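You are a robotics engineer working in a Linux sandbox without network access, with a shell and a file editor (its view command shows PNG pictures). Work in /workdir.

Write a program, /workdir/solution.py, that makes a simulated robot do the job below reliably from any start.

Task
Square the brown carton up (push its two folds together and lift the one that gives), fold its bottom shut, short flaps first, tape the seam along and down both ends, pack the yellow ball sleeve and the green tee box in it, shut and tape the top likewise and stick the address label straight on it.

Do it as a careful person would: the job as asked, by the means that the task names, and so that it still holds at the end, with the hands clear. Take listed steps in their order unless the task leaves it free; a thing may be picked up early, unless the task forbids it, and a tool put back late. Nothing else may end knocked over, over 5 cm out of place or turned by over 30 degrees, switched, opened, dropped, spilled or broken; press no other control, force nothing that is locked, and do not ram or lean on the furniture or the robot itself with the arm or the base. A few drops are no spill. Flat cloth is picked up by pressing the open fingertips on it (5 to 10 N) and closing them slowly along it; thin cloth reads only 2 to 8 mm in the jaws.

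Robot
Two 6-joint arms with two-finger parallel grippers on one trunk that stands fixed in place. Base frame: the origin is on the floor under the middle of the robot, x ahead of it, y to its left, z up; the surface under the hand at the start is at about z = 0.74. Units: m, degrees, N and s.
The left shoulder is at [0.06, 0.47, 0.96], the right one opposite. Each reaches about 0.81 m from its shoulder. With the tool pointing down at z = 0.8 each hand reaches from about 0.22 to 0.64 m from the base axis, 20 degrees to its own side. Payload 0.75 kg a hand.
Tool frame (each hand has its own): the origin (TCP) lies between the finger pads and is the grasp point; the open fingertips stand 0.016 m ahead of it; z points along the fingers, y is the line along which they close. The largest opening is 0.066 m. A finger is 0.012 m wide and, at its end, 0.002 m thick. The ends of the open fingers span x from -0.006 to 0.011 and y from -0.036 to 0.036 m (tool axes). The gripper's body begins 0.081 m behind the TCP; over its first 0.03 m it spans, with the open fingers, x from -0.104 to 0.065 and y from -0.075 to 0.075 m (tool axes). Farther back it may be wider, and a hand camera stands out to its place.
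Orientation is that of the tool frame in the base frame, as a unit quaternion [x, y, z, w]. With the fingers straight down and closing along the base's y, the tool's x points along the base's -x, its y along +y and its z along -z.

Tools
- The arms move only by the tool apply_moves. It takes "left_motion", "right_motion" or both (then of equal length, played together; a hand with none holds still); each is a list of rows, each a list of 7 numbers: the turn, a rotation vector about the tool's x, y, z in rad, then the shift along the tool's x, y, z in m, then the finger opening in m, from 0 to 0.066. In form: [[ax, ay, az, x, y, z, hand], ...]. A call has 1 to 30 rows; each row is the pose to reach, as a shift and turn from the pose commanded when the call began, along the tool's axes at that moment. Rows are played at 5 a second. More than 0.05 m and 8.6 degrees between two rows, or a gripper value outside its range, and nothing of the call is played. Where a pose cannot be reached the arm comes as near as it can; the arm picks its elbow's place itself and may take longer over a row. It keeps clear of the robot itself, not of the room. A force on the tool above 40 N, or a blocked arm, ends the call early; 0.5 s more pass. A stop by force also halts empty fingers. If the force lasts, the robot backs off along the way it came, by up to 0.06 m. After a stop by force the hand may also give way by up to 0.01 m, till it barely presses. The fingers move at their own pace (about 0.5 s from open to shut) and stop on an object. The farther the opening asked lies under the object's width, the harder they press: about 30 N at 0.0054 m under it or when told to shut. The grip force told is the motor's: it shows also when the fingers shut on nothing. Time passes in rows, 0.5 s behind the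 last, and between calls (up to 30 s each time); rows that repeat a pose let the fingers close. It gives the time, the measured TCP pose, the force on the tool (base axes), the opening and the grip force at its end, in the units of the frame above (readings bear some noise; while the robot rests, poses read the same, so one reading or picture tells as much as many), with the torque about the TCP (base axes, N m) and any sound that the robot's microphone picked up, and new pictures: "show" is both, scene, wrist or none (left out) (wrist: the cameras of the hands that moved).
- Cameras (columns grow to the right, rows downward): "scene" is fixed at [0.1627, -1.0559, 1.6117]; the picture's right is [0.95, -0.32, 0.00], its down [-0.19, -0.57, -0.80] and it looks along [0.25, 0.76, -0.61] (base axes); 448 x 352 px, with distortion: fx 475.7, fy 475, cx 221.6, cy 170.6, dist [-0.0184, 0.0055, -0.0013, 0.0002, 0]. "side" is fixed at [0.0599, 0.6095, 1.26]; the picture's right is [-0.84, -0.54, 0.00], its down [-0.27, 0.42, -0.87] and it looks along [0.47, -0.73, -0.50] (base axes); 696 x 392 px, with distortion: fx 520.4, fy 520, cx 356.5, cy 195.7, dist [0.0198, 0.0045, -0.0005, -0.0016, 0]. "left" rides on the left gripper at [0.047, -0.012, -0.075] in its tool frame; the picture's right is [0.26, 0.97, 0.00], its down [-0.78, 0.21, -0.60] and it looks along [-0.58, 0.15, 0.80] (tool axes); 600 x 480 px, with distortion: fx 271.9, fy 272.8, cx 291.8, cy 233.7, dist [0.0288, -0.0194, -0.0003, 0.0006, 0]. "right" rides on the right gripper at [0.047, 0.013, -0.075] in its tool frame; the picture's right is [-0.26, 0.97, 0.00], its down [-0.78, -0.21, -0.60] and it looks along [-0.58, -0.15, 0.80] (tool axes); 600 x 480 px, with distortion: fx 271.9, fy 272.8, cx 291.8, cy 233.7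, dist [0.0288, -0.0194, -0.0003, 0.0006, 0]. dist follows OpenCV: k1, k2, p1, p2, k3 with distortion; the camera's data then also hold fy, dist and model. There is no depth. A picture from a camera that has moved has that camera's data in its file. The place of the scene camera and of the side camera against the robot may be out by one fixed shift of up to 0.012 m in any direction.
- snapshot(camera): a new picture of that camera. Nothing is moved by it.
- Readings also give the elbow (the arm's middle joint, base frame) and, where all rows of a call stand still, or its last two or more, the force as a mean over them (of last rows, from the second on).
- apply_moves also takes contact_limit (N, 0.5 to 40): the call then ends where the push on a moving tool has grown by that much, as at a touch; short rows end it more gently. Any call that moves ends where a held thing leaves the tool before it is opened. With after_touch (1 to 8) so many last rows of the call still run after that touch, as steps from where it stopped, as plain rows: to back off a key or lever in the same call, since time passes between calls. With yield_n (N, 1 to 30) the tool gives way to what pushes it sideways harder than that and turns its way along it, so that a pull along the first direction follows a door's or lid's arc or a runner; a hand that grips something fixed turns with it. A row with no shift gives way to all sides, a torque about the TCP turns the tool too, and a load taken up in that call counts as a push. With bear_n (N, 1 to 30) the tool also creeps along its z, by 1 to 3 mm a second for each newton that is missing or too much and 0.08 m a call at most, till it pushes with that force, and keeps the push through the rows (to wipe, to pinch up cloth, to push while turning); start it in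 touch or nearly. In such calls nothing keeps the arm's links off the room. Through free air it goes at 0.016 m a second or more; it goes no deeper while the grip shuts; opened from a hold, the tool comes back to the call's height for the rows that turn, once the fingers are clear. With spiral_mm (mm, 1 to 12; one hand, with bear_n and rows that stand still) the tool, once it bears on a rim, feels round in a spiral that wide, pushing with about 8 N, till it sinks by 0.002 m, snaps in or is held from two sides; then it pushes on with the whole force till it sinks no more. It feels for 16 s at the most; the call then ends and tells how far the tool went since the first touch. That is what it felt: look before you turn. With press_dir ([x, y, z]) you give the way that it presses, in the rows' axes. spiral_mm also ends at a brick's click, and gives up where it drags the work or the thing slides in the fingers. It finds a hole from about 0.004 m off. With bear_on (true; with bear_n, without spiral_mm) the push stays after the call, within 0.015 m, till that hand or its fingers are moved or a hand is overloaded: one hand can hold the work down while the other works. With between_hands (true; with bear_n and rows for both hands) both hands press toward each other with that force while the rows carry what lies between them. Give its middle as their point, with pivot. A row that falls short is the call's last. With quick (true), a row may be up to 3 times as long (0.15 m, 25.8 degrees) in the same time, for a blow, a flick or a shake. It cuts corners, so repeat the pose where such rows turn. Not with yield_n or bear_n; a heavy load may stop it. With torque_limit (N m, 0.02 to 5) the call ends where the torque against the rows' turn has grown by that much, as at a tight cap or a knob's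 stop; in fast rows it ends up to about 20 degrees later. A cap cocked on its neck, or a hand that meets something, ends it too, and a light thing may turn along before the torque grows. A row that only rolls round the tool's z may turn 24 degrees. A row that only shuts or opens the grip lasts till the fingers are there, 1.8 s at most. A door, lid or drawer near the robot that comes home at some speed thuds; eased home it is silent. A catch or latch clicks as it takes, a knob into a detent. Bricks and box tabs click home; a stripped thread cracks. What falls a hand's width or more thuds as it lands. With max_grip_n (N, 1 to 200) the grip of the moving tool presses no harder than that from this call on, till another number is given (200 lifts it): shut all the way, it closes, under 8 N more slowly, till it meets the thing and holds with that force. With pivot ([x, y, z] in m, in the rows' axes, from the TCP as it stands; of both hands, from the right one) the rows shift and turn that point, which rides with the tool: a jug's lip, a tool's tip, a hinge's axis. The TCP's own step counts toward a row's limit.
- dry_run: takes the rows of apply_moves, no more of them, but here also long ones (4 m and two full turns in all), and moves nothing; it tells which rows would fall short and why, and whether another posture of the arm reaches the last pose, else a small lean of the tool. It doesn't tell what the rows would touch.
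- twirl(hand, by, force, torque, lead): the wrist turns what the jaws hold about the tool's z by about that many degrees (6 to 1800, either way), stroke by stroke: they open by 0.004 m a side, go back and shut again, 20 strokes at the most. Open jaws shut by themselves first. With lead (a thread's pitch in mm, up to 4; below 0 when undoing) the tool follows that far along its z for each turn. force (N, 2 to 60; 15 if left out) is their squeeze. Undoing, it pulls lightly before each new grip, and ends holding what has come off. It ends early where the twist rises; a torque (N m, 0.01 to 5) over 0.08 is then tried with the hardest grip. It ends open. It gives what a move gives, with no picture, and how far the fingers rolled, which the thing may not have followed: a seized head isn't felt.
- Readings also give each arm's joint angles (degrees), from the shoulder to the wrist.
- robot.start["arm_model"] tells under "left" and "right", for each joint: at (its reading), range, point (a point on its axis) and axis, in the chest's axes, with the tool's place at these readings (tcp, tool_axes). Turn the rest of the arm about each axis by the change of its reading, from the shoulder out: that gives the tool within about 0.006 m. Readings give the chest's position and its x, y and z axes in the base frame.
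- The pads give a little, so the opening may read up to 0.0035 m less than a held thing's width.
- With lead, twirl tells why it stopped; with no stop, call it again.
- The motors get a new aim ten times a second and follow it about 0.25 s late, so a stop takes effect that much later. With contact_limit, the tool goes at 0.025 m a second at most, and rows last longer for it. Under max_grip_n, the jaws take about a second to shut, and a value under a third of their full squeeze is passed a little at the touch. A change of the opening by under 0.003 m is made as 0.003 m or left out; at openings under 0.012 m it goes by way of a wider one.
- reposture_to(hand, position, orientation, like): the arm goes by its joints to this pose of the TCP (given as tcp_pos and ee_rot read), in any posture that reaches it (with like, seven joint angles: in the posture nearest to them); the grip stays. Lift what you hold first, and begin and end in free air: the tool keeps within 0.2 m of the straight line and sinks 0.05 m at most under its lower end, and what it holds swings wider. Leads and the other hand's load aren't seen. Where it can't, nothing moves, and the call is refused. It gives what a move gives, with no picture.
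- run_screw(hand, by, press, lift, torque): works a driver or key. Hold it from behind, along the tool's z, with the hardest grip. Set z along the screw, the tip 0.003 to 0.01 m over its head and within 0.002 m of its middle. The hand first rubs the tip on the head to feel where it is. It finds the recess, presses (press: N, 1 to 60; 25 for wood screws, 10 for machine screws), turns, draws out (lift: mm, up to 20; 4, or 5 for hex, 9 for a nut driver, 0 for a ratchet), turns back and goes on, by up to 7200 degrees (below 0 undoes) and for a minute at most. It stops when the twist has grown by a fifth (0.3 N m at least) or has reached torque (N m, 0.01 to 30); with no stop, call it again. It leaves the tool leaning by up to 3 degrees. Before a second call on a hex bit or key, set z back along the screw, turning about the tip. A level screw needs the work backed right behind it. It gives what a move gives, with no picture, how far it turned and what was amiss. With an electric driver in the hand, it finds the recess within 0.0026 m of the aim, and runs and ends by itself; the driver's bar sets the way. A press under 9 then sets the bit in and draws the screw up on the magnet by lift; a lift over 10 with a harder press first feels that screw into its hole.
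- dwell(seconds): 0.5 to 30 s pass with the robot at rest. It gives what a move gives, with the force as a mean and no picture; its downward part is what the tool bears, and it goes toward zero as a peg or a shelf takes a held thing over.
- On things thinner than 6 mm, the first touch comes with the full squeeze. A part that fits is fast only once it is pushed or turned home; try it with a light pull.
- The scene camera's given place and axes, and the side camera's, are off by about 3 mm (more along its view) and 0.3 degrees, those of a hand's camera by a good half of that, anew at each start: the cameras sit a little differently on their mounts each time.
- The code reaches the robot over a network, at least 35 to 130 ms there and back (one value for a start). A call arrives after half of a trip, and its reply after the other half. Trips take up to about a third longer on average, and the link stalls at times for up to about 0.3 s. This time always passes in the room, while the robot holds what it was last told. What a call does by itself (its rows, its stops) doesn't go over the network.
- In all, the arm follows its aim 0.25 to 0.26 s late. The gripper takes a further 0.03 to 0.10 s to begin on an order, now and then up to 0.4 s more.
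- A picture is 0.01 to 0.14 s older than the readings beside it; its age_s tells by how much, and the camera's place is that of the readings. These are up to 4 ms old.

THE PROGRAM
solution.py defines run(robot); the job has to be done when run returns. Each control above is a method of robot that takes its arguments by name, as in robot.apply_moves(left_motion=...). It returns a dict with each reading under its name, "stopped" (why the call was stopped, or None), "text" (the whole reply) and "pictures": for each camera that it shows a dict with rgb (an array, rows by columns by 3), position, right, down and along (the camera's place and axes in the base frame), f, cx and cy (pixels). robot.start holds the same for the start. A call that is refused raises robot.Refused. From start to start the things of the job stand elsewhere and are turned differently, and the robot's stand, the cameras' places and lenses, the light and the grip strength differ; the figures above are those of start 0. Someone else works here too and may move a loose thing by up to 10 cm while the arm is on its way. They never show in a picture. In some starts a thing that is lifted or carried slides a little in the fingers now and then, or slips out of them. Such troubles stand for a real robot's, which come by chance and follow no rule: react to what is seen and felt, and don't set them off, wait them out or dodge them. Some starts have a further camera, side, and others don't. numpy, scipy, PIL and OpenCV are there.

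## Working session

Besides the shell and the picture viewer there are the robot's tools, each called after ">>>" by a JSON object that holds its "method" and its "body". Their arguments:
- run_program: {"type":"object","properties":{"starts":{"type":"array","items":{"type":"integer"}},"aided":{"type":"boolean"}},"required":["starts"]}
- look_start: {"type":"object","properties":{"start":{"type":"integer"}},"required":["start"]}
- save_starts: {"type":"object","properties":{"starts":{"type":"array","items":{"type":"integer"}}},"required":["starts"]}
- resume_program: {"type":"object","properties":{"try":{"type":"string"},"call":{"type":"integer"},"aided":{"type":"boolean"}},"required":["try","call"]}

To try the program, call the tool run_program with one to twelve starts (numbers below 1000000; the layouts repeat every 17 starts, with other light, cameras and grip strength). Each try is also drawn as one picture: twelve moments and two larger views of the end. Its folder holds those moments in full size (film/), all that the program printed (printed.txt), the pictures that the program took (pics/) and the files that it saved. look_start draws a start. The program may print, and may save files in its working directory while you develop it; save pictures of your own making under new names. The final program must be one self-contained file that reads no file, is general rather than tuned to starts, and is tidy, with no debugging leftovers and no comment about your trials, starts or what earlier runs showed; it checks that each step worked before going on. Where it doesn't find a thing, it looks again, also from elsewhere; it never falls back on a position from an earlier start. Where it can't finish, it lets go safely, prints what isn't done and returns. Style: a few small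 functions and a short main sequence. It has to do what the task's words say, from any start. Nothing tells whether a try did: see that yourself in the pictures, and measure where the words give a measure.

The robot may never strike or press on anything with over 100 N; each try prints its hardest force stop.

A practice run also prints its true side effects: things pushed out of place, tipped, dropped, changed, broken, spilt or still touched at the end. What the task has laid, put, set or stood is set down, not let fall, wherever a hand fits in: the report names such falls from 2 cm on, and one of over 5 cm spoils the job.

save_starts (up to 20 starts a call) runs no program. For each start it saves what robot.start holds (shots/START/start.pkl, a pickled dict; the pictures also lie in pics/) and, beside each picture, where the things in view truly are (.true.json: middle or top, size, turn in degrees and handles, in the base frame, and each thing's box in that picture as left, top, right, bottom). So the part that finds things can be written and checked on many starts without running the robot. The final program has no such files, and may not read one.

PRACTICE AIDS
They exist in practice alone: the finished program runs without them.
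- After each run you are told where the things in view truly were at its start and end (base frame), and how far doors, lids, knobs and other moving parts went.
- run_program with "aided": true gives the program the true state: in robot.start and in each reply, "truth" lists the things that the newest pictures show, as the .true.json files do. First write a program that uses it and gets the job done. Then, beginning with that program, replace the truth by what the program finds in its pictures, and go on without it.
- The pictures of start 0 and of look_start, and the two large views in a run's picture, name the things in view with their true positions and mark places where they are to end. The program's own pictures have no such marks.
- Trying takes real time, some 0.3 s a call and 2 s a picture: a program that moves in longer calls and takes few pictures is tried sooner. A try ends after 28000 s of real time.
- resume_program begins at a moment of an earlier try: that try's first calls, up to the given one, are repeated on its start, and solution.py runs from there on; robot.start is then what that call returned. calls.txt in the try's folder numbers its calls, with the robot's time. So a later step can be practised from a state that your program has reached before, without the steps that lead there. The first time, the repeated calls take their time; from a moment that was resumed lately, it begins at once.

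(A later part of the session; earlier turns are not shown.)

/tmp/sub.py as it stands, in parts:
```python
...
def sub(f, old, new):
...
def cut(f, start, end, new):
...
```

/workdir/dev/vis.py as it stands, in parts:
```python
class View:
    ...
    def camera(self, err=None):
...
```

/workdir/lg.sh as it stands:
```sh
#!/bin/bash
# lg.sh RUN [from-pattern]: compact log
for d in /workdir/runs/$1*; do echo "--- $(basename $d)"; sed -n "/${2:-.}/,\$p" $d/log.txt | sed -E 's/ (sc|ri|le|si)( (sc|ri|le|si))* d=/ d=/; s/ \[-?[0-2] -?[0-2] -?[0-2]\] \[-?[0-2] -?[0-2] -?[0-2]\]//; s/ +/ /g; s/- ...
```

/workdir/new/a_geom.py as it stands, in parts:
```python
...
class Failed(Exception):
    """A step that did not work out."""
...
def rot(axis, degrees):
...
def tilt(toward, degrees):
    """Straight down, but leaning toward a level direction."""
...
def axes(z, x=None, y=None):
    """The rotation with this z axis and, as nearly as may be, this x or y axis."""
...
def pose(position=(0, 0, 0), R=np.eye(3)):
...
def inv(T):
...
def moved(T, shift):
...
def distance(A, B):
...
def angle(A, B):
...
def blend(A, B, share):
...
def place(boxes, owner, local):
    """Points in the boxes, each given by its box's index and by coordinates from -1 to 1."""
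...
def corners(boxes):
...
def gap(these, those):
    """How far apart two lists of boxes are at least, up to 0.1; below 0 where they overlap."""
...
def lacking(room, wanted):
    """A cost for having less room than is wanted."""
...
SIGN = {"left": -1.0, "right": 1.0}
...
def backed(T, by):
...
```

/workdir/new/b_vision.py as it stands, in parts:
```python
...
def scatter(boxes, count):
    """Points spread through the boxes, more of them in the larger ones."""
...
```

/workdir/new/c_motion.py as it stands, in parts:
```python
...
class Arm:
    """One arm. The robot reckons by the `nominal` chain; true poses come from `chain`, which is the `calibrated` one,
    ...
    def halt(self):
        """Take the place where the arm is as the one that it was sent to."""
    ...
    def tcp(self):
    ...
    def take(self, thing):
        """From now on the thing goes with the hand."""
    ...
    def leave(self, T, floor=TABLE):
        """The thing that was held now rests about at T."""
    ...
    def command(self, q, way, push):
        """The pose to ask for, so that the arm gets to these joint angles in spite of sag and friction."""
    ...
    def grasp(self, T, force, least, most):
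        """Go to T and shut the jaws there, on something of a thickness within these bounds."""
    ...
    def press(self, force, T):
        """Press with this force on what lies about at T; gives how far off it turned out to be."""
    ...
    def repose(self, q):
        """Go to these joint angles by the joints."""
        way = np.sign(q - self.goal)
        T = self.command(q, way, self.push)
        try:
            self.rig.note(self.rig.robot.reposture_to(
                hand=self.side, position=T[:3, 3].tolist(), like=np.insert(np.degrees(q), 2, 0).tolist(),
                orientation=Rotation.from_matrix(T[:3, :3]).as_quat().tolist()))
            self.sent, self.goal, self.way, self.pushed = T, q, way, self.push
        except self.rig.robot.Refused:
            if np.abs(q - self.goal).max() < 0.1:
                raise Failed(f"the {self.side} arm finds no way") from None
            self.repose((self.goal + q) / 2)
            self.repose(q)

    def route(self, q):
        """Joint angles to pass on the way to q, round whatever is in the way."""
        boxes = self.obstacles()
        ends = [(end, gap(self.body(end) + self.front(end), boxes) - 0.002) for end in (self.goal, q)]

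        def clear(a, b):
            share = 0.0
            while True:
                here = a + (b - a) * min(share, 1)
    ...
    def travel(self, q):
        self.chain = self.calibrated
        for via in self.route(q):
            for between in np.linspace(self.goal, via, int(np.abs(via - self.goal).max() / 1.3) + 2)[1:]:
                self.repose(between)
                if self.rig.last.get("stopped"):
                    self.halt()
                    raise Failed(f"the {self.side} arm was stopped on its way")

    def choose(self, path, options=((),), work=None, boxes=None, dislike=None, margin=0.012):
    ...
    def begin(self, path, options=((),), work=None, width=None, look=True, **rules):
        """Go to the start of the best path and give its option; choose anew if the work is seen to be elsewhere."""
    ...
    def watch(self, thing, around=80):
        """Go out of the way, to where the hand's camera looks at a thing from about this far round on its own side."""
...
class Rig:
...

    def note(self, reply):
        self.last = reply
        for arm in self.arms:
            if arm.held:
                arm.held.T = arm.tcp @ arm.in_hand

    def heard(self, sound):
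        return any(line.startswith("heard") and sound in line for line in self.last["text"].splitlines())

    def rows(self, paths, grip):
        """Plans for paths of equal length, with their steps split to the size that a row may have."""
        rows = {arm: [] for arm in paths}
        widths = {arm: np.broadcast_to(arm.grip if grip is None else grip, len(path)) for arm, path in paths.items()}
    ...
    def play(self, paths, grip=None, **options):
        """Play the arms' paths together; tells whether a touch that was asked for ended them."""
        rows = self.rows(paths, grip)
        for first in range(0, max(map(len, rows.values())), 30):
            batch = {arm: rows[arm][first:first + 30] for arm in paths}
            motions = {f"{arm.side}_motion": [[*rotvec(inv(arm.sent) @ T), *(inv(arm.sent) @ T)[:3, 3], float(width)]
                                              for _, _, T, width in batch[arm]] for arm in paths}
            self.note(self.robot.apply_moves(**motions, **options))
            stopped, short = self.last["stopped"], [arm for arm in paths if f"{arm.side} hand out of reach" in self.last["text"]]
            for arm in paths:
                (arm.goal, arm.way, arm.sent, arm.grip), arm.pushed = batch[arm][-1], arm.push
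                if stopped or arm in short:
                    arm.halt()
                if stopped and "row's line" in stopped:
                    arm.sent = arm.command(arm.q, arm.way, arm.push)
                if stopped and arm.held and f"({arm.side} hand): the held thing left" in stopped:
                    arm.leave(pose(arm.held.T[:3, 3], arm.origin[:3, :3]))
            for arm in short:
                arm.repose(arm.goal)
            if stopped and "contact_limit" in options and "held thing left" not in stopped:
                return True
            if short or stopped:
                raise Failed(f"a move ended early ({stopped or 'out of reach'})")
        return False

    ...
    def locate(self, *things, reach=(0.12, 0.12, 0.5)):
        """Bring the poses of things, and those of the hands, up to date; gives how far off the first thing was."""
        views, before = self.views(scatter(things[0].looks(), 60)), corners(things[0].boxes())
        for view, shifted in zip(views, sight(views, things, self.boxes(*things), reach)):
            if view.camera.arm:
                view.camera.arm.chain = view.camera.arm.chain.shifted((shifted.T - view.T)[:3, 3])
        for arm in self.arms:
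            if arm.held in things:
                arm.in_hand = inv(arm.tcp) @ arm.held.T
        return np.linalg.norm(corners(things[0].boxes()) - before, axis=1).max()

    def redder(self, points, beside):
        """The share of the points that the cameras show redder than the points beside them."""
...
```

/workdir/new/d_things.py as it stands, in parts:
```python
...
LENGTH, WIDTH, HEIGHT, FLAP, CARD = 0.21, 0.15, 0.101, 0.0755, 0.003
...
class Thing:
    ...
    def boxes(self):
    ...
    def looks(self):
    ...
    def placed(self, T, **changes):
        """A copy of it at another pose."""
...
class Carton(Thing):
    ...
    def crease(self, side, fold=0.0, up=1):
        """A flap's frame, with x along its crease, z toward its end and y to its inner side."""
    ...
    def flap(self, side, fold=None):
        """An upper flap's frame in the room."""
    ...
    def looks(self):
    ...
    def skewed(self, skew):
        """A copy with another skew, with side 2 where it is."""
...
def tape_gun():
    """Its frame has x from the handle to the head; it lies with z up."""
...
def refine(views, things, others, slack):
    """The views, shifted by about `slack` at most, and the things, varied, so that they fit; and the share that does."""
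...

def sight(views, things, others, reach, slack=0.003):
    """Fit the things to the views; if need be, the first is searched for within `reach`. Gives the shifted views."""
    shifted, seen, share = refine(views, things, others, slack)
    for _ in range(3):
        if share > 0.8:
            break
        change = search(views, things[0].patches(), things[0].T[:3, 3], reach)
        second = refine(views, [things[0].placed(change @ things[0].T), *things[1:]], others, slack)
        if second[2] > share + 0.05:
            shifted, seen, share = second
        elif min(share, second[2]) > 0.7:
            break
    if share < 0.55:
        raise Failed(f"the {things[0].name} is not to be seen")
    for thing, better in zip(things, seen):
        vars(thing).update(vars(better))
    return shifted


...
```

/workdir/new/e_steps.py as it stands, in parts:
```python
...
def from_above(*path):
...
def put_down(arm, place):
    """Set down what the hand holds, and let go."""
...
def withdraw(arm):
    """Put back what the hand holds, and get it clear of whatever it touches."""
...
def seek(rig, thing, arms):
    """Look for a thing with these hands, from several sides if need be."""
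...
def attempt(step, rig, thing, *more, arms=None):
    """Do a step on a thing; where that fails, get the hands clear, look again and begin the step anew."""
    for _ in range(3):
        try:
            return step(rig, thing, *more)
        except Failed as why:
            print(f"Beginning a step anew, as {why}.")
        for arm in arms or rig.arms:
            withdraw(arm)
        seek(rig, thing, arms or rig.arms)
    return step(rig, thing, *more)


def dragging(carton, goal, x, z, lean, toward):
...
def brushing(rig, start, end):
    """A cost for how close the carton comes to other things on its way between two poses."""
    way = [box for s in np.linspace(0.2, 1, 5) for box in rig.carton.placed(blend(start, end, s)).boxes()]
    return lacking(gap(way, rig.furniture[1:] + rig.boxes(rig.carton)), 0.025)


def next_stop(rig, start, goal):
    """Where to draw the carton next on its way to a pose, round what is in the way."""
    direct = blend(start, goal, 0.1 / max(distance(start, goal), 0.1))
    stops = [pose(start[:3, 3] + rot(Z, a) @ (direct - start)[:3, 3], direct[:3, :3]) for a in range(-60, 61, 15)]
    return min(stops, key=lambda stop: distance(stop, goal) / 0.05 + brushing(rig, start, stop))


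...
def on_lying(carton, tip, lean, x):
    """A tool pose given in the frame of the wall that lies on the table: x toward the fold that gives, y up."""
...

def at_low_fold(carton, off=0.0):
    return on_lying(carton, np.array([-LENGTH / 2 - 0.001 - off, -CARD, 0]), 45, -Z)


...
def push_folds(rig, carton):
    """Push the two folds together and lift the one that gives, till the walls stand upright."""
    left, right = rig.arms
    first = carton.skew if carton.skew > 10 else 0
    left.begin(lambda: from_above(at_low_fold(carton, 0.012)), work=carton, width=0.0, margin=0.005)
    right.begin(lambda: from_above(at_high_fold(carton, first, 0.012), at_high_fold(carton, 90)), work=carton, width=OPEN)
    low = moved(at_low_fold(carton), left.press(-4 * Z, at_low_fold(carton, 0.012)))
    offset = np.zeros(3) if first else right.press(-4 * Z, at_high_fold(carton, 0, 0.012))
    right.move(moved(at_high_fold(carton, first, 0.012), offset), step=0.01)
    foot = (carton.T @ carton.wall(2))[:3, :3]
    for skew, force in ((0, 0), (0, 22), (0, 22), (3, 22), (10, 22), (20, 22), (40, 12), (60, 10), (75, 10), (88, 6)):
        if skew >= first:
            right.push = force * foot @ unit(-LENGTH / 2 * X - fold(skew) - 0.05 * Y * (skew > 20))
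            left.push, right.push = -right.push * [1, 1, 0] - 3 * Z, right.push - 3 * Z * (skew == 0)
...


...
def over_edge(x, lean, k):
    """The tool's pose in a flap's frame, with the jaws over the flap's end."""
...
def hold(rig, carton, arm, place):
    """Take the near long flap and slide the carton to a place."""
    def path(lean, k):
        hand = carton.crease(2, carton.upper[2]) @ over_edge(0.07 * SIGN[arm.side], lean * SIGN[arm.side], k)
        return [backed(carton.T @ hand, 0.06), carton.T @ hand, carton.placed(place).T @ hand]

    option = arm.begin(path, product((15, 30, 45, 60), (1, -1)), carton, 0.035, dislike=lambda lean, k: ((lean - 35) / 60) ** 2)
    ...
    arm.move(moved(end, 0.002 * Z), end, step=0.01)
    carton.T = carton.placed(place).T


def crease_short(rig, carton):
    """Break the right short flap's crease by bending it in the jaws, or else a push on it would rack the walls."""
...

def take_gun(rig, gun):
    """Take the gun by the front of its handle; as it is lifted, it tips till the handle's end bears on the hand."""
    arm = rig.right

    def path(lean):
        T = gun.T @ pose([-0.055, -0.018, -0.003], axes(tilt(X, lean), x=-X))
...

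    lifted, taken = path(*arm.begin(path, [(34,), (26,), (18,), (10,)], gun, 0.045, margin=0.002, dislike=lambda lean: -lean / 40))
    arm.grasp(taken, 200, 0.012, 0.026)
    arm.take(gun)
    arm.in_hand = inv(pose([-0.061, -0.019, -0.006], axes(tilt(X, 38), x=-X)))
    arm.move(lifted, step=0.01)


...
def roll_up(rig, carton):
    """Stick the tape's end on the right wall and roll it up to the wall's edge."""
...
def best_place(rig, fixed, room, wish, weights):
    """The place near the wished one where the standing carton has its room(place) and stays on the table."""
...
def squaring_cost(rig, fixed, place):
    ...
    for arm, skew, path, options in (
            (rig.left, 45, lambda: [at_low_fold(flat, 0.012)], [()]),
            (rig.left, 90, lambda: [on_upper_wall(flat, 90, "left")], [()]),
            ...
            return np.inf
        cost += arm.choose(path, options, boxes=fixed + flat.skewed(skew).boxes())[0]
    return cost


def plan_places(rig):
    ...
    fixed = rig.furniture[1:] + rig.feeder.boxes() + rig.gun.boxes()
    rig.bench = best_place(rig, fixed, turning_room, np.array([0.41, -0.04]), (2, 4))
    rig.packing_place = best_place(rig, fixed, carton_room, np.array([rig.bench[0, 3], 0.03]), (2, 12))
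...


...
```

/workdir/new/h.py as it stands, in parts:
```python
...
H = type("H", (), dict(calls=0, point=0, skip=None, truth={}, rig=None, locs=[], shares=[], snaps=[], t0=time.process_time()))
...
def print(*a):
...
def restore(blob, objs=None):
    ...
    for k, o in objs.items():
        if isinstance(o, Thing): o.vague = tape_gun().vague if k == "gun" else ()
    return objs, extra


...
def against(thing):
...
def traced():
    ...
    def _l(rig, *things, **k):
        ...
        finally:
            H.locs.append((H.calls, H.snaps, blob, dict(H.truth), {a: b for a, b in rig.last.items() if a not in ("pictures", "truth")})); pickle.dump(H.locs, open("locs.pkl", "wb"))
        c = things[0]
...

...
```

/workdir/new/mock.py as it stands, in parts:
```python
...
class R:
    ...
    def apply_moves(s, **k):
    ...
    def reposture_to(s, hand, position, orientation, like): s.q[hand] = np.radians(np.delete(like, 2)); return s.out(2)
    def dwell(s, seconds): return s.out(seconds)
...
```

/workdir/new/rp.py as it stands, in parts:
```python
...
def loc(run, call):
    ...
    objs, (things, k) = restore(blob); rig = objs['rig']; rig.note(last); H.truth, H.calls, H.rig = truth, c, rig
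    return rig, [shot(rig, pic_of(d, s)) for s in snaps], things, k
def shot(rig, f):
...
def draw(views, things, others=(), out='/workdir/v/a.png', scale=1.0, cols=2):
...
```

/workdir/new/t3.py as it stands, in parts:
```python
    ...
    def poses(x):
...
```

View /workdir/v/a.png

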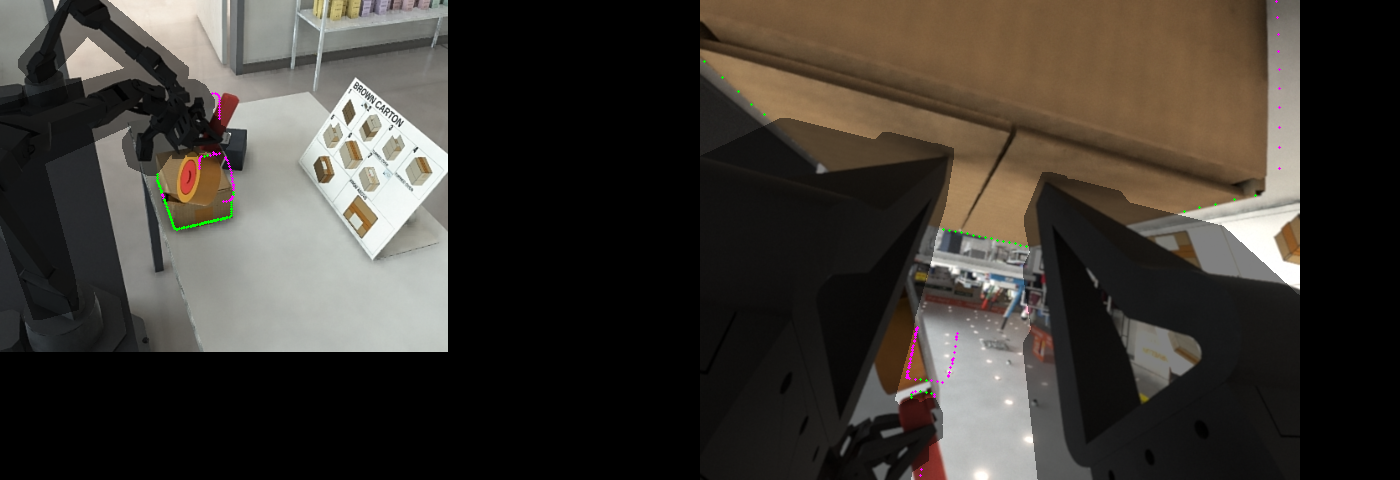

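```bash
cd /workdir/new; cat > ed.py <<'E'
from sub import *
# stops reset both arms
sub('c_motion.py','''    def note(self, reply):
        self.last = reply
        for arm in self.arms:
            if arm.held:
                arm.held.T = arm.tcp @ arm.in_hand
''','''    def note(self, reply):
        """Take in the robot's reply; gives why it stopped, if it did. A stop takes the push off both arms."""
        self.last, stopped = reply, reply.get("stopped") or ""
        for arm in self.arms:
            if stopped:
                arm.halt()
            if arm.held:
                arm.held.T = arm.tcp @ arm.in_hand
                if f"({arm.side} hand): the held thing left" in stopped:
                    arm.leave(pose(arm.held.T[:3, 3], arm.origin[:3, :3]))
        return stopped
''')
cut('c_motion.py','''            self.note(self.robot.apply_moves(**motions, **options))''','''            if short or stopped:''','''            reply = self.robot.apply_moves(**motions, **options)
            for arm in paths:
                (arm.goal, arm.way, arm.sent, arm.grip), arm.pushed = batch[arm][-1], arm.push
            stopped, short = self.note(reply), [arm for arm in paths if f"{arm.side} hand out of reach" in reply["text"]]
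            for arm in paths if "row's line" in stopped else ():
                arm.sent = arm.command(arm.q, arm.way, arm.push)
            for arm in short:
                arm.halt()
                arm.repose(arm.goal)
            if stopped and "contact_limit" in options and "held thing left" not in stopped:
                return True
''')
cut('c_motion.py','''        try:
            self.rig.note(self.rig.robot.reposture_to(''','''    def route(self, q):''','''        try:
            reply = self.rig.robot.reposture_to(hand=self.side, position=T[:3, 3].tolist(), like=np.insert(np.degrees(q), 2, 0).tolist(),
                                                orientation=Rotation.from_matrix(T[:3, :3]).as_quat().tolist())
        except self.rig.robot.Refused:
            if np.abs(q - self.goal).max() < 0.1:
                raise Failed(f"the {self.side} arm finds no way") from None
            self.repose((self.goal + q) / 2)
            return self.repose(q)
        self.sent, self.goal, self.way, self.pushed = T, q, way, self.push
        if self.rig.note(reply):
            raise Failed(f"the {self.side} arm was stopped on its way")

''')
sub('c_motion.py','''                self.repose(between)
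                if self.rig.last.get("stopped"):
                    self.halt()
                    raise Failed(f"the {self.side} arm was stopped on its way")
''','''                self.repose(between)
''')
# held things may swivel
sub('c_motion.py','''        views, before = self.views(scatter(things[0].looks(), 60)), corners(things[0].boxes())
        for view, shifted in zip(views, sight(views, things, self.boxes(*things), reach)):
            if view.camera.arm:
                view.camera.arm.chain = view.camera.arm.chain.shifted((shifted.T - view.T)[:3, 3])
        for arm in self.arms:
            if arm.held in things:
                arm.in_hand = inv(arm.tcp) @ arm.held.T
''','''        views, before = self.views(scatter(things[0].looks(), 60)), corners(things[0].boxes())
        holding = [arm for arm in self.arms if arm.held in things]
        for arm in holding:
            arm.held.T = swivelled(views, arm.held, arm.tcp, self.boxes(arm.held))
        for view, shifted in zip(views, sight(views, things, self.boxes(*things), reach)):
            if view.camera.arm:
                view.camera.arm.chain = view.camera.arm.chain.shifted((shifted.T - view.T)[:3, 3])
        for arm in holding:
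            arm.in_hand = inv(arm.tcp) @ arm.held.T
''')
sub('d_things.py','''def sight(views, things''','''def swivelled(views, thing, tcp, others):
    """The pose in which a held thing is seen best, as it may have swivelled between the pads."""
    def share(T):
        return refine(views, [thing.placed(T)], others, 0.003)[2]

    if share(thing.T) > 0.75:
        return thing.T
    return max([tcp @ pose(R=rot(Y, a)) @ inv(tcp) @ thing.T for a in range(-24, 25, 8)], key=lambda T: share(T) - angle(T, thing.T) / 200)


def sight(views, things''')
# retries
sub('e_steps.py','''        seek(rig, thing, arms or rig.arms)
    return step''','''        seek(rig, thing, arms or rig.arms)
        for arm in arms or rig.arms:
            arm.watch(rig.carton)
    return step''')
sub('e_steps.py','''    """A cost for how close the carton comes to other things on its way between two poses."""
    way = [box for s in np.linspace(0.2, 1, 5) for box in rig.carton.placed(blend(start, end, s)).boxes()]
    return lacking(gap(way, rig.furniture[1:] + rig.boxes(rig.carton)), 0.025)
''','''    """A cost for how close the carton comes to other things on its way between two poses."""
    way = [box for s in np.linspace(0.2, 1, 5) for box in rig.carton.placed(blend(start, end, s)).boxes()]
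    return lacking(gap(way, rig.furniture[1:] + rig.boxes(rig.carton)), 0.025)
''')
sub('e_steps.py','''    stops = [pose(start[:3, 3] + rot(Z, a) @ (direct - start)[:3, 3], direct[:3, :3]) for a in range(-60, 61, 15)]
    return min(stops, key=lambda stop: distance(stop, goal) / 0.05 + brushing(rig, start, stop))''','''    stops = [pose(start[:3, 3] + rot(Z, a) @ (direct - start)[:3, 3], direct[:3, :3]) for a in range(-60, 61, 15)]
    return min(stops, key=lambda stop: distance(stop, goal) / 0.05 + max(brushing(rig, start, stop), brushing(rig, goal, goal)))''')
# hold
sub('e_steps.py','''    """Take the near long flap and slide the carton to a place."""
    def path(lean, k):
        hand = carton.crease(2, carton.upper[2]) @ over_edge(0.07 * SIGN[arm.side], lean * SIGN[arm.side], k)
        return [backed(carton.T @ hand, 0.06), carton.T @ hand, carton.placed(place).T @ hand]
''','''    """Take the near long flap, slide the carton to a place, and lean the flap out of the short flaps' way."""
    def path(lean, k):
        hand = over_edge(0.07 * SIGN[arm.side], lean * SIGN[arm.side], k)
        return [backed(carton.flap(2) @ hand, 0.06), carton.flap(2) @ hand, carton.placed(place).flap(2, -6) @ hand]
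''')
sub('e_steps.py','''    carton.T = carton.placed(place).T


def crease_short''','''    carton.T, carton.upper[2] = carton.placed(place).T, -3


def crease_short''')
# low fold
sub('e_steps.py','''def at_low_fold(carton, off=0.0):
    return on_lying(carton, np.array([-LENGTH / 2 - 0.001 - off, -CARD, 0]), 45, -Z)
''','''def at_low_fold(carton, off, along, k):
    return on_lying(carton, np.array([-LENGTH / 2 - 0.001 - off, -CARD, along]), 45, k * Z)


LOW_FOLD = list(product((0, -0.015, 0.015), (-1, 1)))
''')
sub('e_steps.py','''    left.begin(lambda: from_above(at_low_fold(carton, 0.012)), work=carton, width=0.0, margin=0.005)
''','''    spot = left.begin(lambda *spot: from_above(at_low_fold(carton, 0.012, *spot)), LOW_FOLD, carton, 0.0, margin=0.005,
                      dislike=lambda along, _: 20 * abs(along))
''')
sub('e_steps.py','''moved(at_low_fold(carton), left.press(-4 * Z, at_low_fold(carton, 0.012)))''','''moved(at_low_fold(carton, 0, *spot), left.press(-4 * Z, at_low_fold(carton, 0.012, *spot)))''')
sub('e_steps.py','''(rig.left, 45, lambda: [at_low_fold(flat, 0.012)], [()]),''','''(rig.left, 45, lambda k: [at_low_fold(flat, 0.012, 0, k)], [(-1,), (1,)]),''')
sub('e_steps.py','''boxes=fixed + flat.skewed(skew).boxes())[0]''','''boxes=fixed + flat.skewed(skew).boxes(), margin=0.02)[0]''')
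# gun
sub('e_steps.py','''    lifted, taken = path(*arm.begin(path, [(34,), (26,), (18,), (10,)], gun, 0.045, margin=0.002, dislike=lambda lean: -lean / 40))
    arm.grasp(taken, 200, 0.012, 0.026)
    arm.take(gun)
    arm.in_hand = inv(pose([-0.061, -0.019, -0.006], axes(tilt(X, 38), x=-X)))
''','''    left_at = gun.T
    lifted, taken = path(*arm.begin(path, [(34,), (26,), (18,), (10,)], gun, 0.045, margin=0.002, dislike=lambda lean: -lean / 40))
    if distance(gun.T, left_at) > 0.03:
        rig.gun_place = gun.T
    arm.grasp(taken, 200, 0.012, 0.026)
    arm.take(gun)
    arm.origin, arm.in_hand = rig.gun_place, inv(pose([-0.061, -0.018, -0.005], axes(tilt(X, 38), x=-X)))
''')
sub('e_steps.py','''    """Take the gun by the front of its handle; as it is lifted, it tips till the handle's end bears on the hand."""
''','''    """Take the gun by the front of its handle; as it is lifted, it tips till the handle's end bears on the hand.

    It belongs where it first lay, or where someone else has put it since."""
''')
sub('e_steps.py','''    take_gun(rig, gun)
    roll_up(''','''    take_gun(rig, gun)
    rig.left.press(-16 * Z, rig.left.aim)
    roll_up(''')
sub('e_steps.py','''    rig.bench = best_place(rig, fixed, turning_room''','''    rig.gun_place = rig.gun.T
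    rig.bench = best_place(rig, fixed, turning_room''')
sub('h.py','''        if isinstance(o, Thing): o.vague = tape_gun().vague if k == "gun" else ()
''','''        if isinstance(o, Thing): o.vague = tape_gun().vague if k == "gun" else ()
    if not hasattr(objs["rig"], "gun_place") and "gun" in objs: objs["rig"].gun_place = objs["gun"].T
''')
E
python3 ed.py; cat sub.py mk.py; sed -n '/def play/,/return False/p' c_motion.py; cat > t9.py <<'E'
from rp import *
for run,c in (('079_start0',907),('079_start0',579),('079_start0',449),('079_start15',1167)):
    rig, views, things, k = loc(run, c)
    arm=rig.right
    print([round(refine(views,[arm.held.placed(arm.tcp@pose(R=rot(Y,a))@arm.in_hand)],rig.boxes(arm.held),0.003)[2],2) for a in range(-24,25,8)])
    rig.views=lambda p: views
    rig.locate(*things); print(against(rig.gun), inv(arm.in_hand)[:3,2])
E
python3 t9.py
```

```text
"""sub(file, old, new) for quick edits."""
def sub(f, old, new):
    s = open(f).read()
    assert s.count(old) == 1, (s.count(old), old)
    open(f, 'w').write(s.replace(old, new))
def cut(f, start, end, new):
    s = open(f).read()
    assert s.count(start) == 1, (s.count(start), start)
    a = s.index(start); b = s.index(end, a)
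    open(f, 'w').write(s[:a] + new + s[b:])
"""mk.py [run_dir point] [stop=N] [extra.py ...]: builds solution.py with the harness, resuming at a checkpoint."""
import sys, subprocess, base64, re, glob
a = sys.argv[1:]; extra = [x for x in a if x.endswith('.py')]; stop = [x for x in a if x.startswith('stop=')]; a = [x for x in a if x not in extra + stop]
tail = ''
if a:
    d = glob.glob(f'/workdir/runs/{a[0]}*')[0]
    tail += 'RESUME = base64.b64decode(%r)\n' % base64.b64encode(open(f'{d}/state{int(a[1]):02d}.bin', 'rb').read()).decode()
    print(d.replace('/workdir/', ''), [l for l in open(d + '/log.txt') if l.startswith(f'== {a[1]} ')])
if stop: tail += f'STOP = {stop[0][5:]}\n'
open('/tmp/tail.py', 'w').write(tail)
subprocess.run(['/workdir/new/build.sh', 'h.py', *extra, '/tmp/tail.py'])
    def play(self, paths, grip=None, **options):
        """Play the arms' paths together; tells whether a touch that was asked for ended them."""
        rows = self.rows(paths, grip)
        for first in range(0, max(map(len, rows.values())), 30):
            batch = {arm: rows[arm][first:first + 30] for arm in paths}
            motions = {f"{arm.side}_motion": [[*rotvec(inv(arm.sent) @ T), *(inv(arm.sent) @ T)[:3, 3], float(width)]
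                                              for _, _, T, width in batch[arm]] for arm in paths}
            reply = self.robot.apply_moves(**motions, **options)
            for arm in paths:
                (arm.goal, arm.way, arm.sent, arm.grip), arm.pushed = batch[arm][-1], arm.push
            stopped, short = self.note(reply), [arm for arm in paths if f"{arm.side} hand out of reach" in reply["text"]]
            for arm in paths if "row's line" in stopped else ():
                arm.sent = arm.command(arm.q, arm.way, arm.push)
            for arm in short:
                arm.halt()
                arm.repose(arm.goal)
            if stopped and "contact_limit" in options and "held thing left" not in stopped:
                return True
            if short or stopped:
                raise Failed(f"a move ended early ({stopped or 'out of reach'})")
        return False
[np.float64(0.73), np.float64(0.42), np.float64(0.32), np.float64(0.12), np.float64(0.03), np.float64(0.03), np.float64(0.01)]
err [-1 2 3] dir 1 -1 grip [-56 -19 -9] [ 0.22 -0.04 -0.98] [ 0.21564362 -0.04334389 -0.97550968]
[np.float64(0.12), np.float64(0.21), np.float64(0.7), np.float64(0.67), np.float64(0.7), np.float64(0.39), np.float64(0.29)]
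err [4 1 -1] dir 0 0 grip [-62 -19 -6] [ 0.63 -0.01 -0.78] [ 0.62834591 -0.0118296  -0.77784412]
[np.float64(0.15), np.float64(0.19), np.float64(0.71), np.float64(0.82), np.float64(0.82), np.float64(0.61), np.float64(0.26)]
err [3 2 -1] dir -0 1 grip [-60 -18 -5] [ 0.64 -0.   -0.77] [ 0.63777902 -0.00201235 -0.77021677]
[np.float64(0.05), np.float64(0.06), np.float64(0.07), np.float64(0.1), np.float64(0.02), np.float64(0.01), np.float64(0.0)]
err [4 -13 -44] dir -24 -2 grip [-46 93 63] [ 0.96 -0.26 -0.11] [ 0.95940437 -0.26170823 -0.10512873]
```

```bash
cd /workdir/new; cat > t9.py <<'E'
from rp import *
rig, views, things, k = loc('079_start15',1167)
arm=rig.right
print([v.camera.name for v in views], angle(arm.tcp@arm.in_hand, arm.held.T), against(rig.gun))
print(refine(views,[arm.held],rig.boxes(arm.held),0.003)[2])
draw(views,things,rig.boxes(*things))
E
python3 t9.py; grep -n "#116[0-9]" ../runs/079_start15/log.txt | cut -c1-200
```

```text
['scene', 'left', 'side', 'scene', 'right', 'left', 'side', 'scene', 'right', 'left', 'side'] 104.89576842583487 err [4 -3 3] dir 1 1 grip [-54 -18 -3] [ 0.63 -0.   -0.78]
0.20728291316526612
239:  #1161 press r tape_strip/roll_along [0 0 1] [-1. -2.  6.]
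240:  #1163 move/play heard: snap
241:  #1167 see tape_strip/roll_along carton 0.83 sc le si d=1 [-0 0 1] [0 0 0] [458 -51] 90 sk 90  err [5 1 2] -1 w90 b - - - 90 t 90 90 90 90 err [3 -4 1] dir -1 -1 grip [-56 -18 -2] [ 0.61 -0.02 -0
```

View /workdir/v/a.png

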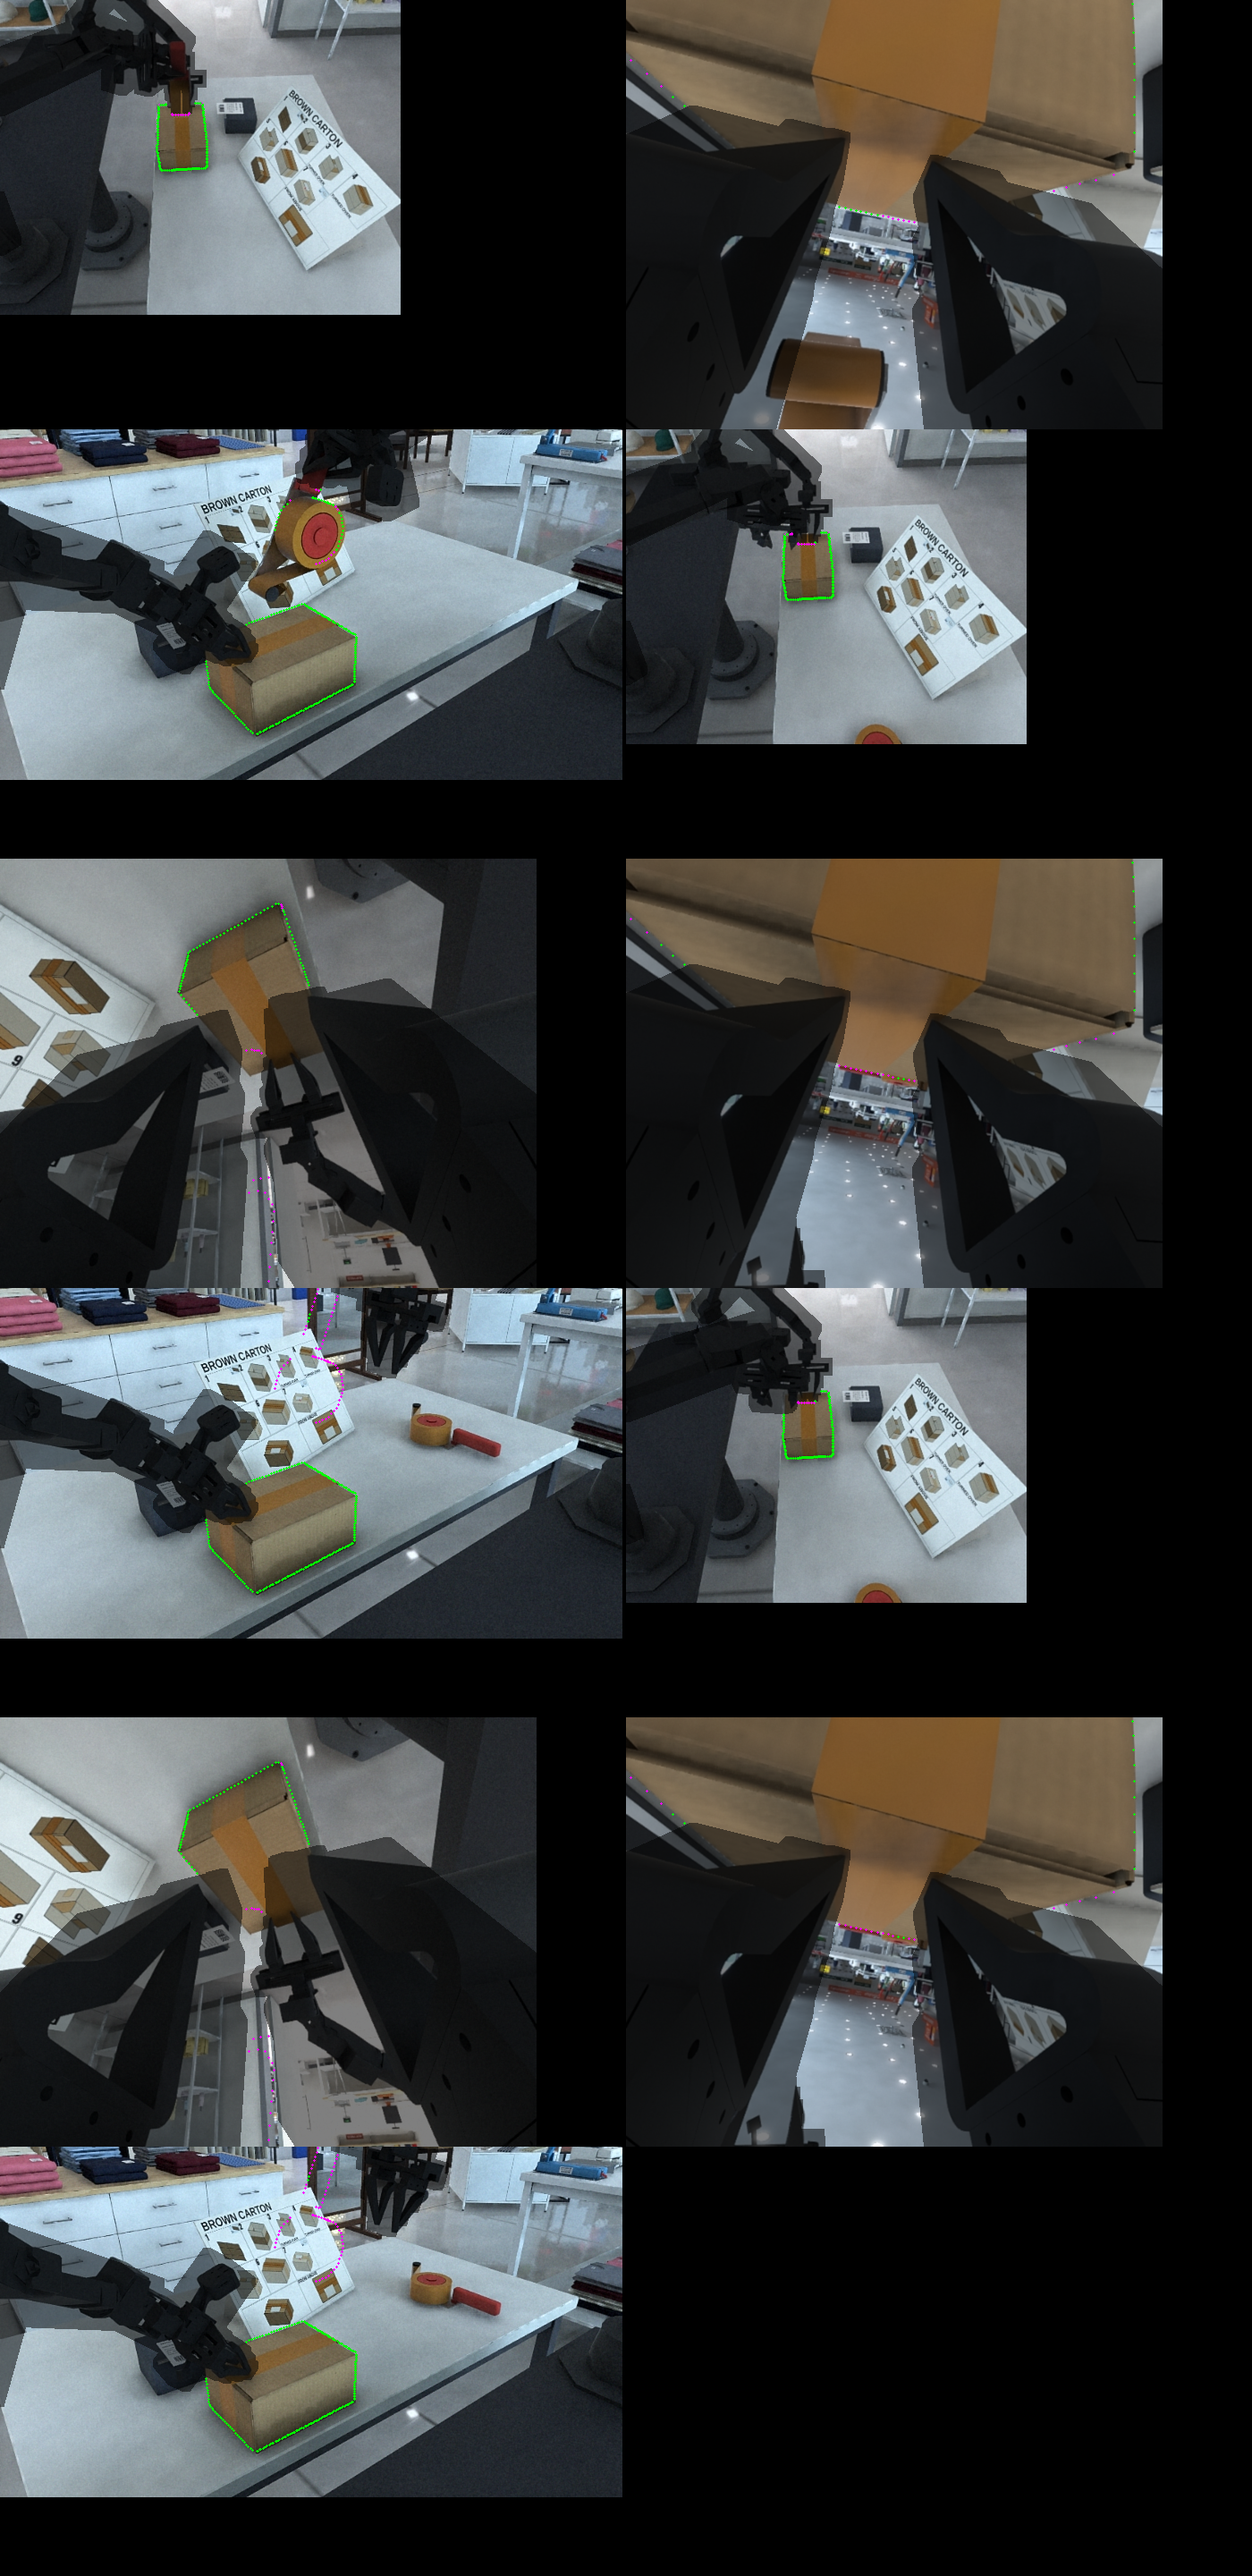

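```bash
cd /workdir/new; cat > ed.py <<'E'
from sub import *
sub('h.py','H.locs.append((H.calls, H.snaps, blob','H.locs.append((H.calls, list(H.snaps), blob')
sub('rp.py','for s in snaps], things','for s in snaps if s <= call], things')
cut('d_things.py','''    def share(T):
        return refine(views, [thing.placed(T)]''','''def sight(''','''    poses = [tcp @ pose(R=rot(Y, a)) @ inv(tcp) @ thing.T for a in (0, -10, 10, -20, 20, -30)]
    return next((T for T in poses if refine(views, [thing.placed(T)], others, 0.003)[2] > 0.6), thing.T)


''')
sub('d_things.py','The pose in which a held thing is seen best, as it may','About the pose in which a held thing is seen, as it may')
E
python3 ed.py; cat > x3.py <<'E'

def tape_strip(rig, gun):
    arm = rig.right; g0 = Arm.grasp
    for force in (200, 200, 200, 200, 15, 15, 12, 9):
        Arm.grasp = lambda a, T, f, lo, hi: g0(a, T, force, lo, hi)
        try:
            take_gun(rig, gun)
            for k in range(2):
                rig.locate(gun); rig.note(rig.robot.dwell(seconds=8))
            print("   held", force, arm.width, rig.last["right_wrist_force"])
            put_down(arm, arm.origin)
        except Failed as why:
            print("   lost", force, why); withdraw(arm); seek(rig, gun, [arm])
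    raise KeyboardInterrupt
E
python3 mk.py 079_start16 14 x3.py
```

```text
runs/079_start16 ['== 14 tape_strip tape gun #618 t=792 cpu=117\n']
```

>>> {"method": "resume_program", "body": {"try": "runs/079_start16", "call": 618, "aided": true}}

```text
start 16: the program ran to its end; ended at 1075 s after 208 calls; force stops 0; side effects: none; picture: runs/080_start16/film.png
truly, at the start (base frame, m): brown carton middle [0.383, -0.335, 0.742], turned -61.0 degrees; yellow ball sleeve middle [0.389, 0.079, 0.763], turned -120.0 degrees; brown carton inside top [0.344, -0.357, 0.818], turned -61.0 degrees; green tee box middle [0.513, -0.139, 0.755], turned 81.0 degrees; address label middle [0.604, -0.099, 0.815], turned -81.0 degrees; brown carton left bottom flap middle [0.294, -0.35, 0.748], turned to 0.0 degrees (shut 90.0, open 0.0); brown carton front bottom flap middle [0.306, -0.378, 0.742], turned to 0.0 degrees (shut 90.0, open 0.0); brown carton left wall middle [0.369, -0.309, 0.748], turned to 2.0 degrees (shut 90.0, open 0.0); brown carton back bottom flap middle [0.378, -0.509, 0.751], turned to 0.0 degrees (shut 90.0, open 0.0); brown carton left top flap middle [0.443, -0.268, 0.748], turned to 0.0 degrees (shut 90.0, open 0.0); brown carton front top flap middle [0.461, -0.292, 0.742], turned to 0.0 degrees (shut 90.0, open 0.0); brown carton back wall middle [0.456, -0.466, 0.751], turned to 178.0 degrees (shut 90.0, open 0.0); brown carton right bottom flap middle [0.396, -0.534, 0.744], turned to -0.0 degrees (shut 90.0, open 0.0); brown carton right wall middle [0.47, -0.493, 0.744], turned to 2.0 degrees (shut 90.0, open 0.0); brown carton back top flap middle [0.534, -0.423, 0.751], turned to 0.0 degrees (shut 90.0,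 open 0.0); brown carton right top flap middle [0.545, -0.452, 0.744], turned to -0.0 degrees (shut 90.0, open 0.0)
truly, at the end (base frame, m): brown carton middle [0.472, -0.037, 0.866], turned 89.0 degrees; yellow ball sleeve middle [0.547, 0.249, 0.763], turned 0.0 degrees; brown carton inside top [0.396, -0.036, 0.911], turned 89.0 degrees; green tee box middle [0.547, 0.163, 0.755], turned 90.0 degrees; address label middle [0.604, -0.099, 0.815], turned -81.0 degrees; brown carton right bottom flap middle [0.397, 0.032, 0.912], turned to 91.5 degrees (shut 90.0, open 0.0); brown carton right wall middle [0.397, 0.071, 0.866], turned to 90.4 degrees (shut 90.0, open 0.0); brown carton front bottom flap middle [0.434, -0.036, 0.917], turned to 90.1 degrees (shut 90.0, open 0.0); brown carton back bottom flap middle [0.357, -0.036, 0.917], turned to 90.1 degrees (shut 90.0, open 0.0); red tape gun middle [0.473, -0.672, 0.769], turned -13.0 degrees; brown carton back wall middle [0.319, -0.036, 0.866], turned to 89.6 degrees (shut 90.0, open 0.0); brown carton left bottom flap middle [0.394, -0.105, 0.913], turned to 89.7 degrees (shut 90.0, open 0.0); brown carton right top flap middle [0.397, 0.071, 0.782], turned to 0.0 degrees (shut 90.0, open 0.0); brown carton front top flap middle [0.471, -0.037, 0.778], turned to 1.8 degrees (shut 90.0, open 0.0); brown carton back top flap middle [0.319, -0.036, 0.778], turned to -0.2 degrees (shut 90.0, open 0.0); brown carton left wall middle [0.394, -0.143, 0.866], turned to 90.4 degrees (shut 90.0, open 0.0)
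truly, parts that move: brown carton left bottom flap turns from 90 (shut) to 0 (open) degrees: 0 at the start, -0.9 to 101.9 on the way, 89.7 at the end; brown carton front bottom flap turns from 90 (shut) to 0 (open) degrees: 0 at the start, -1.5 to 90.3 on the way, 90.1 at the end; brown carton left wall turns from 90 (shut) to 0 (open) degrees: 2 at the start, 2 to 134 on the way, 90.4 at the end; brown carton back bottom flap turns from 90 (shut) to 0 (open) degrees: 0 at the start, -2.3 to 90.3 on the way, 90.1 at the end; brown carton left top flap turns from 90 (shut) to 0 (open) degrees: 0 at the start, 0 to 0 on the way, -0 at the end; brown carton front top flap turns from 90 (shut) to 0 (open) degrees: 0 at the start, 0 to 3 on the way, 1.8 at the end; brown carton back wall turns from 90 (shut) to 0 (open) degrees: 178 at the start, 46 to 178 on the way, 89.6 at the end; brown carton right bottom flap turns from 90 (shut) to 0 (open) degrees: -0 at the start, -0 to 170.9 on the way, 91.5 at the end
```

```bash
cd /workdir; ./lg.sh 080 "." | grep -v cost | cut -c1-170
```

```text
--- 080_start16
== 14 tape_strip tape gun #619 t=792 cpu=0
 #626 see tape_strip/take_gun tape gun 0.79 0.77 d=12 [473 -670] -11 err [3 -2 0] 1 tilt 0
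 #629 grasp r tape_strip/take_gun w=21.8 f=21
 #630 STOP tape_strip/take_gun stopped in row 11 (right hand): the held thing left the tool; the commanded pose is now the measured one
 lost 200 a move ended early (stopped in row 11 (right hand): the held thing left the tool; the commanded pose is now the measured one)
 #639 see tape/tape_strip tape gun 0.94 d=42 [448 -685] -8 
 #647 see tape_strip/take_gun tape gun 0.83 d=3 [446 -685] -8 err [2 -1 0] 1 tilt 0
 #650 grasp r tape_strip/take_gun w=21.8 f=21
 #656 see tape/tape_strip tape gun 0.93 0.93 d=8 [448 -686] -8 err [4 -2 1] dir 1 0 grip [-59 -18 -3] [ 0.63 0.02 0.78]
 #662 see tape/tape_strip tape gun 0.96 0.96 d=2 [448 -687] -8 err [3 -2 1] dir 0 -1 grip [-58 -19 -4] [ 0.63 0.02 0.77]
 held 200 0.0218 [0.9, 0.9, -5.4]
 #675 see tape_strip/take_gun tape gun 0.8 0.8 d=4 [475 -675] -12 err [2 -1 0] 1 tilt 0
 #678 grasp r tape_strip/take_gun w=22.0 f=20
 #684 see tape/tape_strip tape gun 0.94 0.94 d=7 [478 -676] -12 err [4 -3 1] dir 1 -1 grip [-57 -18 -3] [ 0.62 0.02 0.79]
 #690 see tape/tape_strip tape gun 0.97 0.97 d=1 [477 -676] -12 err [3 -2 2] dir 0 -1 grip [-56 -18 -4] [ 0.62 0.02 0.79]
 held 200 0.0218 [0.9, -1.5, -5.7]
 #703 see tape_strip/take_gun tape gun 0.81 d=8 [475 -673] -11 err [2 -1 0] 1 tilt 0
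 #706 grasp r tape_strip/take_gun w=21.8 f=21
 #707 STOP tape_strip/take_gun stopped in row 7 (right hand): the held thing left the tool; the commanded pose is now the measured one
 lost 200 a move ended early (stopped in row 7 (right hand): the held thing left the tool; the commanded pose is now the measured one)
 #716 see tape/tape_strip tape gun 0.95 d=20 [471 -678] -8 
 #724 see tape_strip/take_gun tape gun 0.82 d=2 [470 -679] -9 err [3 -1 0] 1 tilt 0
 #727 grasp r tape_strip/take_gun w=22.0 f=12
 #733 see tape/tape_strip tape gun 0.9 0.9 d=7 [471 -680] -9 err [4 -3 2] dir 1 -2 grip [-57 -18 -3] [ 0.61 0.01 0.79]
 #739 see tape/tape_strip tape gun 0.96 0.96 d=3 [472 -682] -9 err [4 -3 2] dir 1 -1 grip [-56 -18 -3] [ 0.62 0.01 0.78]
 held 15 0.022 [1.1, -1.0, -5.6]
 #752 see tape_strip/take_gun tape gun 0.81 d=7 [475 -673] -12 err [2 -1 0] 1 tilt 0
 #755 grasp r tape_strip/take_gun w=22.0 f=12
 #756 STOP tape_strip/take_gun stopped in row 11 (right hand): the held thing left the tool; the commanded pose is now the measured one
 lost 15 a move ended early (stopped in row 11 (right hand): the held thing left the tool; the commanded pose is now the measured one)
 #765 see tape/tape_strip tape gun 0.88 d=62 [452 -708] -5 
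 #773 see tape_strip/take_gun tape gun 0.81 d=8 [450 -711] -3 err [2 -1 0] 1 tilt 0
 #776 grasp r tape_strip/take_gun w=22.0 f=12
 #782 see tape/tape_strip tape gun 0.95 0.95 d=5 [452 -712] -3 err [4 -3 1] dir 1 -1 grip [-58 -18 -3] [ 0.61 0. 0.79]
 #788 see tape/tape_strip tape gun 0.96 0.96 d=1 [453 -712] -3 err [4 -2 1] dir 1 -1 grip [-57 -18 -4] [ 0.62 0.01 0.79]
 held 12 0.022 [2.0, -1.7, -6.6]
 #801 see tape_strip/take_gun tape gun 0.81 d=8 [474 -673] -11 err [2 -1 0] 1 tilt 0
 #804 grasp r tape_strip/take_gun w=22.0 f=9
 #810 see tape/tape_strip tape gun 0.9 0.9 d=6 [477 -674] -12 err [4 -3 1] dir 1 -1 grip [-58 -18 -2] [ 0.62 0.01 0.79]
 #816 see tape/tape_strip tape gun 0.96 0.96 d=1 [477 -675] -12 err [3 -3 1] dir 1 -1 grip [-57 -18 -2] [ 0.62 0.01 0.79]
 held 9 0.022 [0.8, -1.1, -4.7]
end w90 b 90 92 90 90
```

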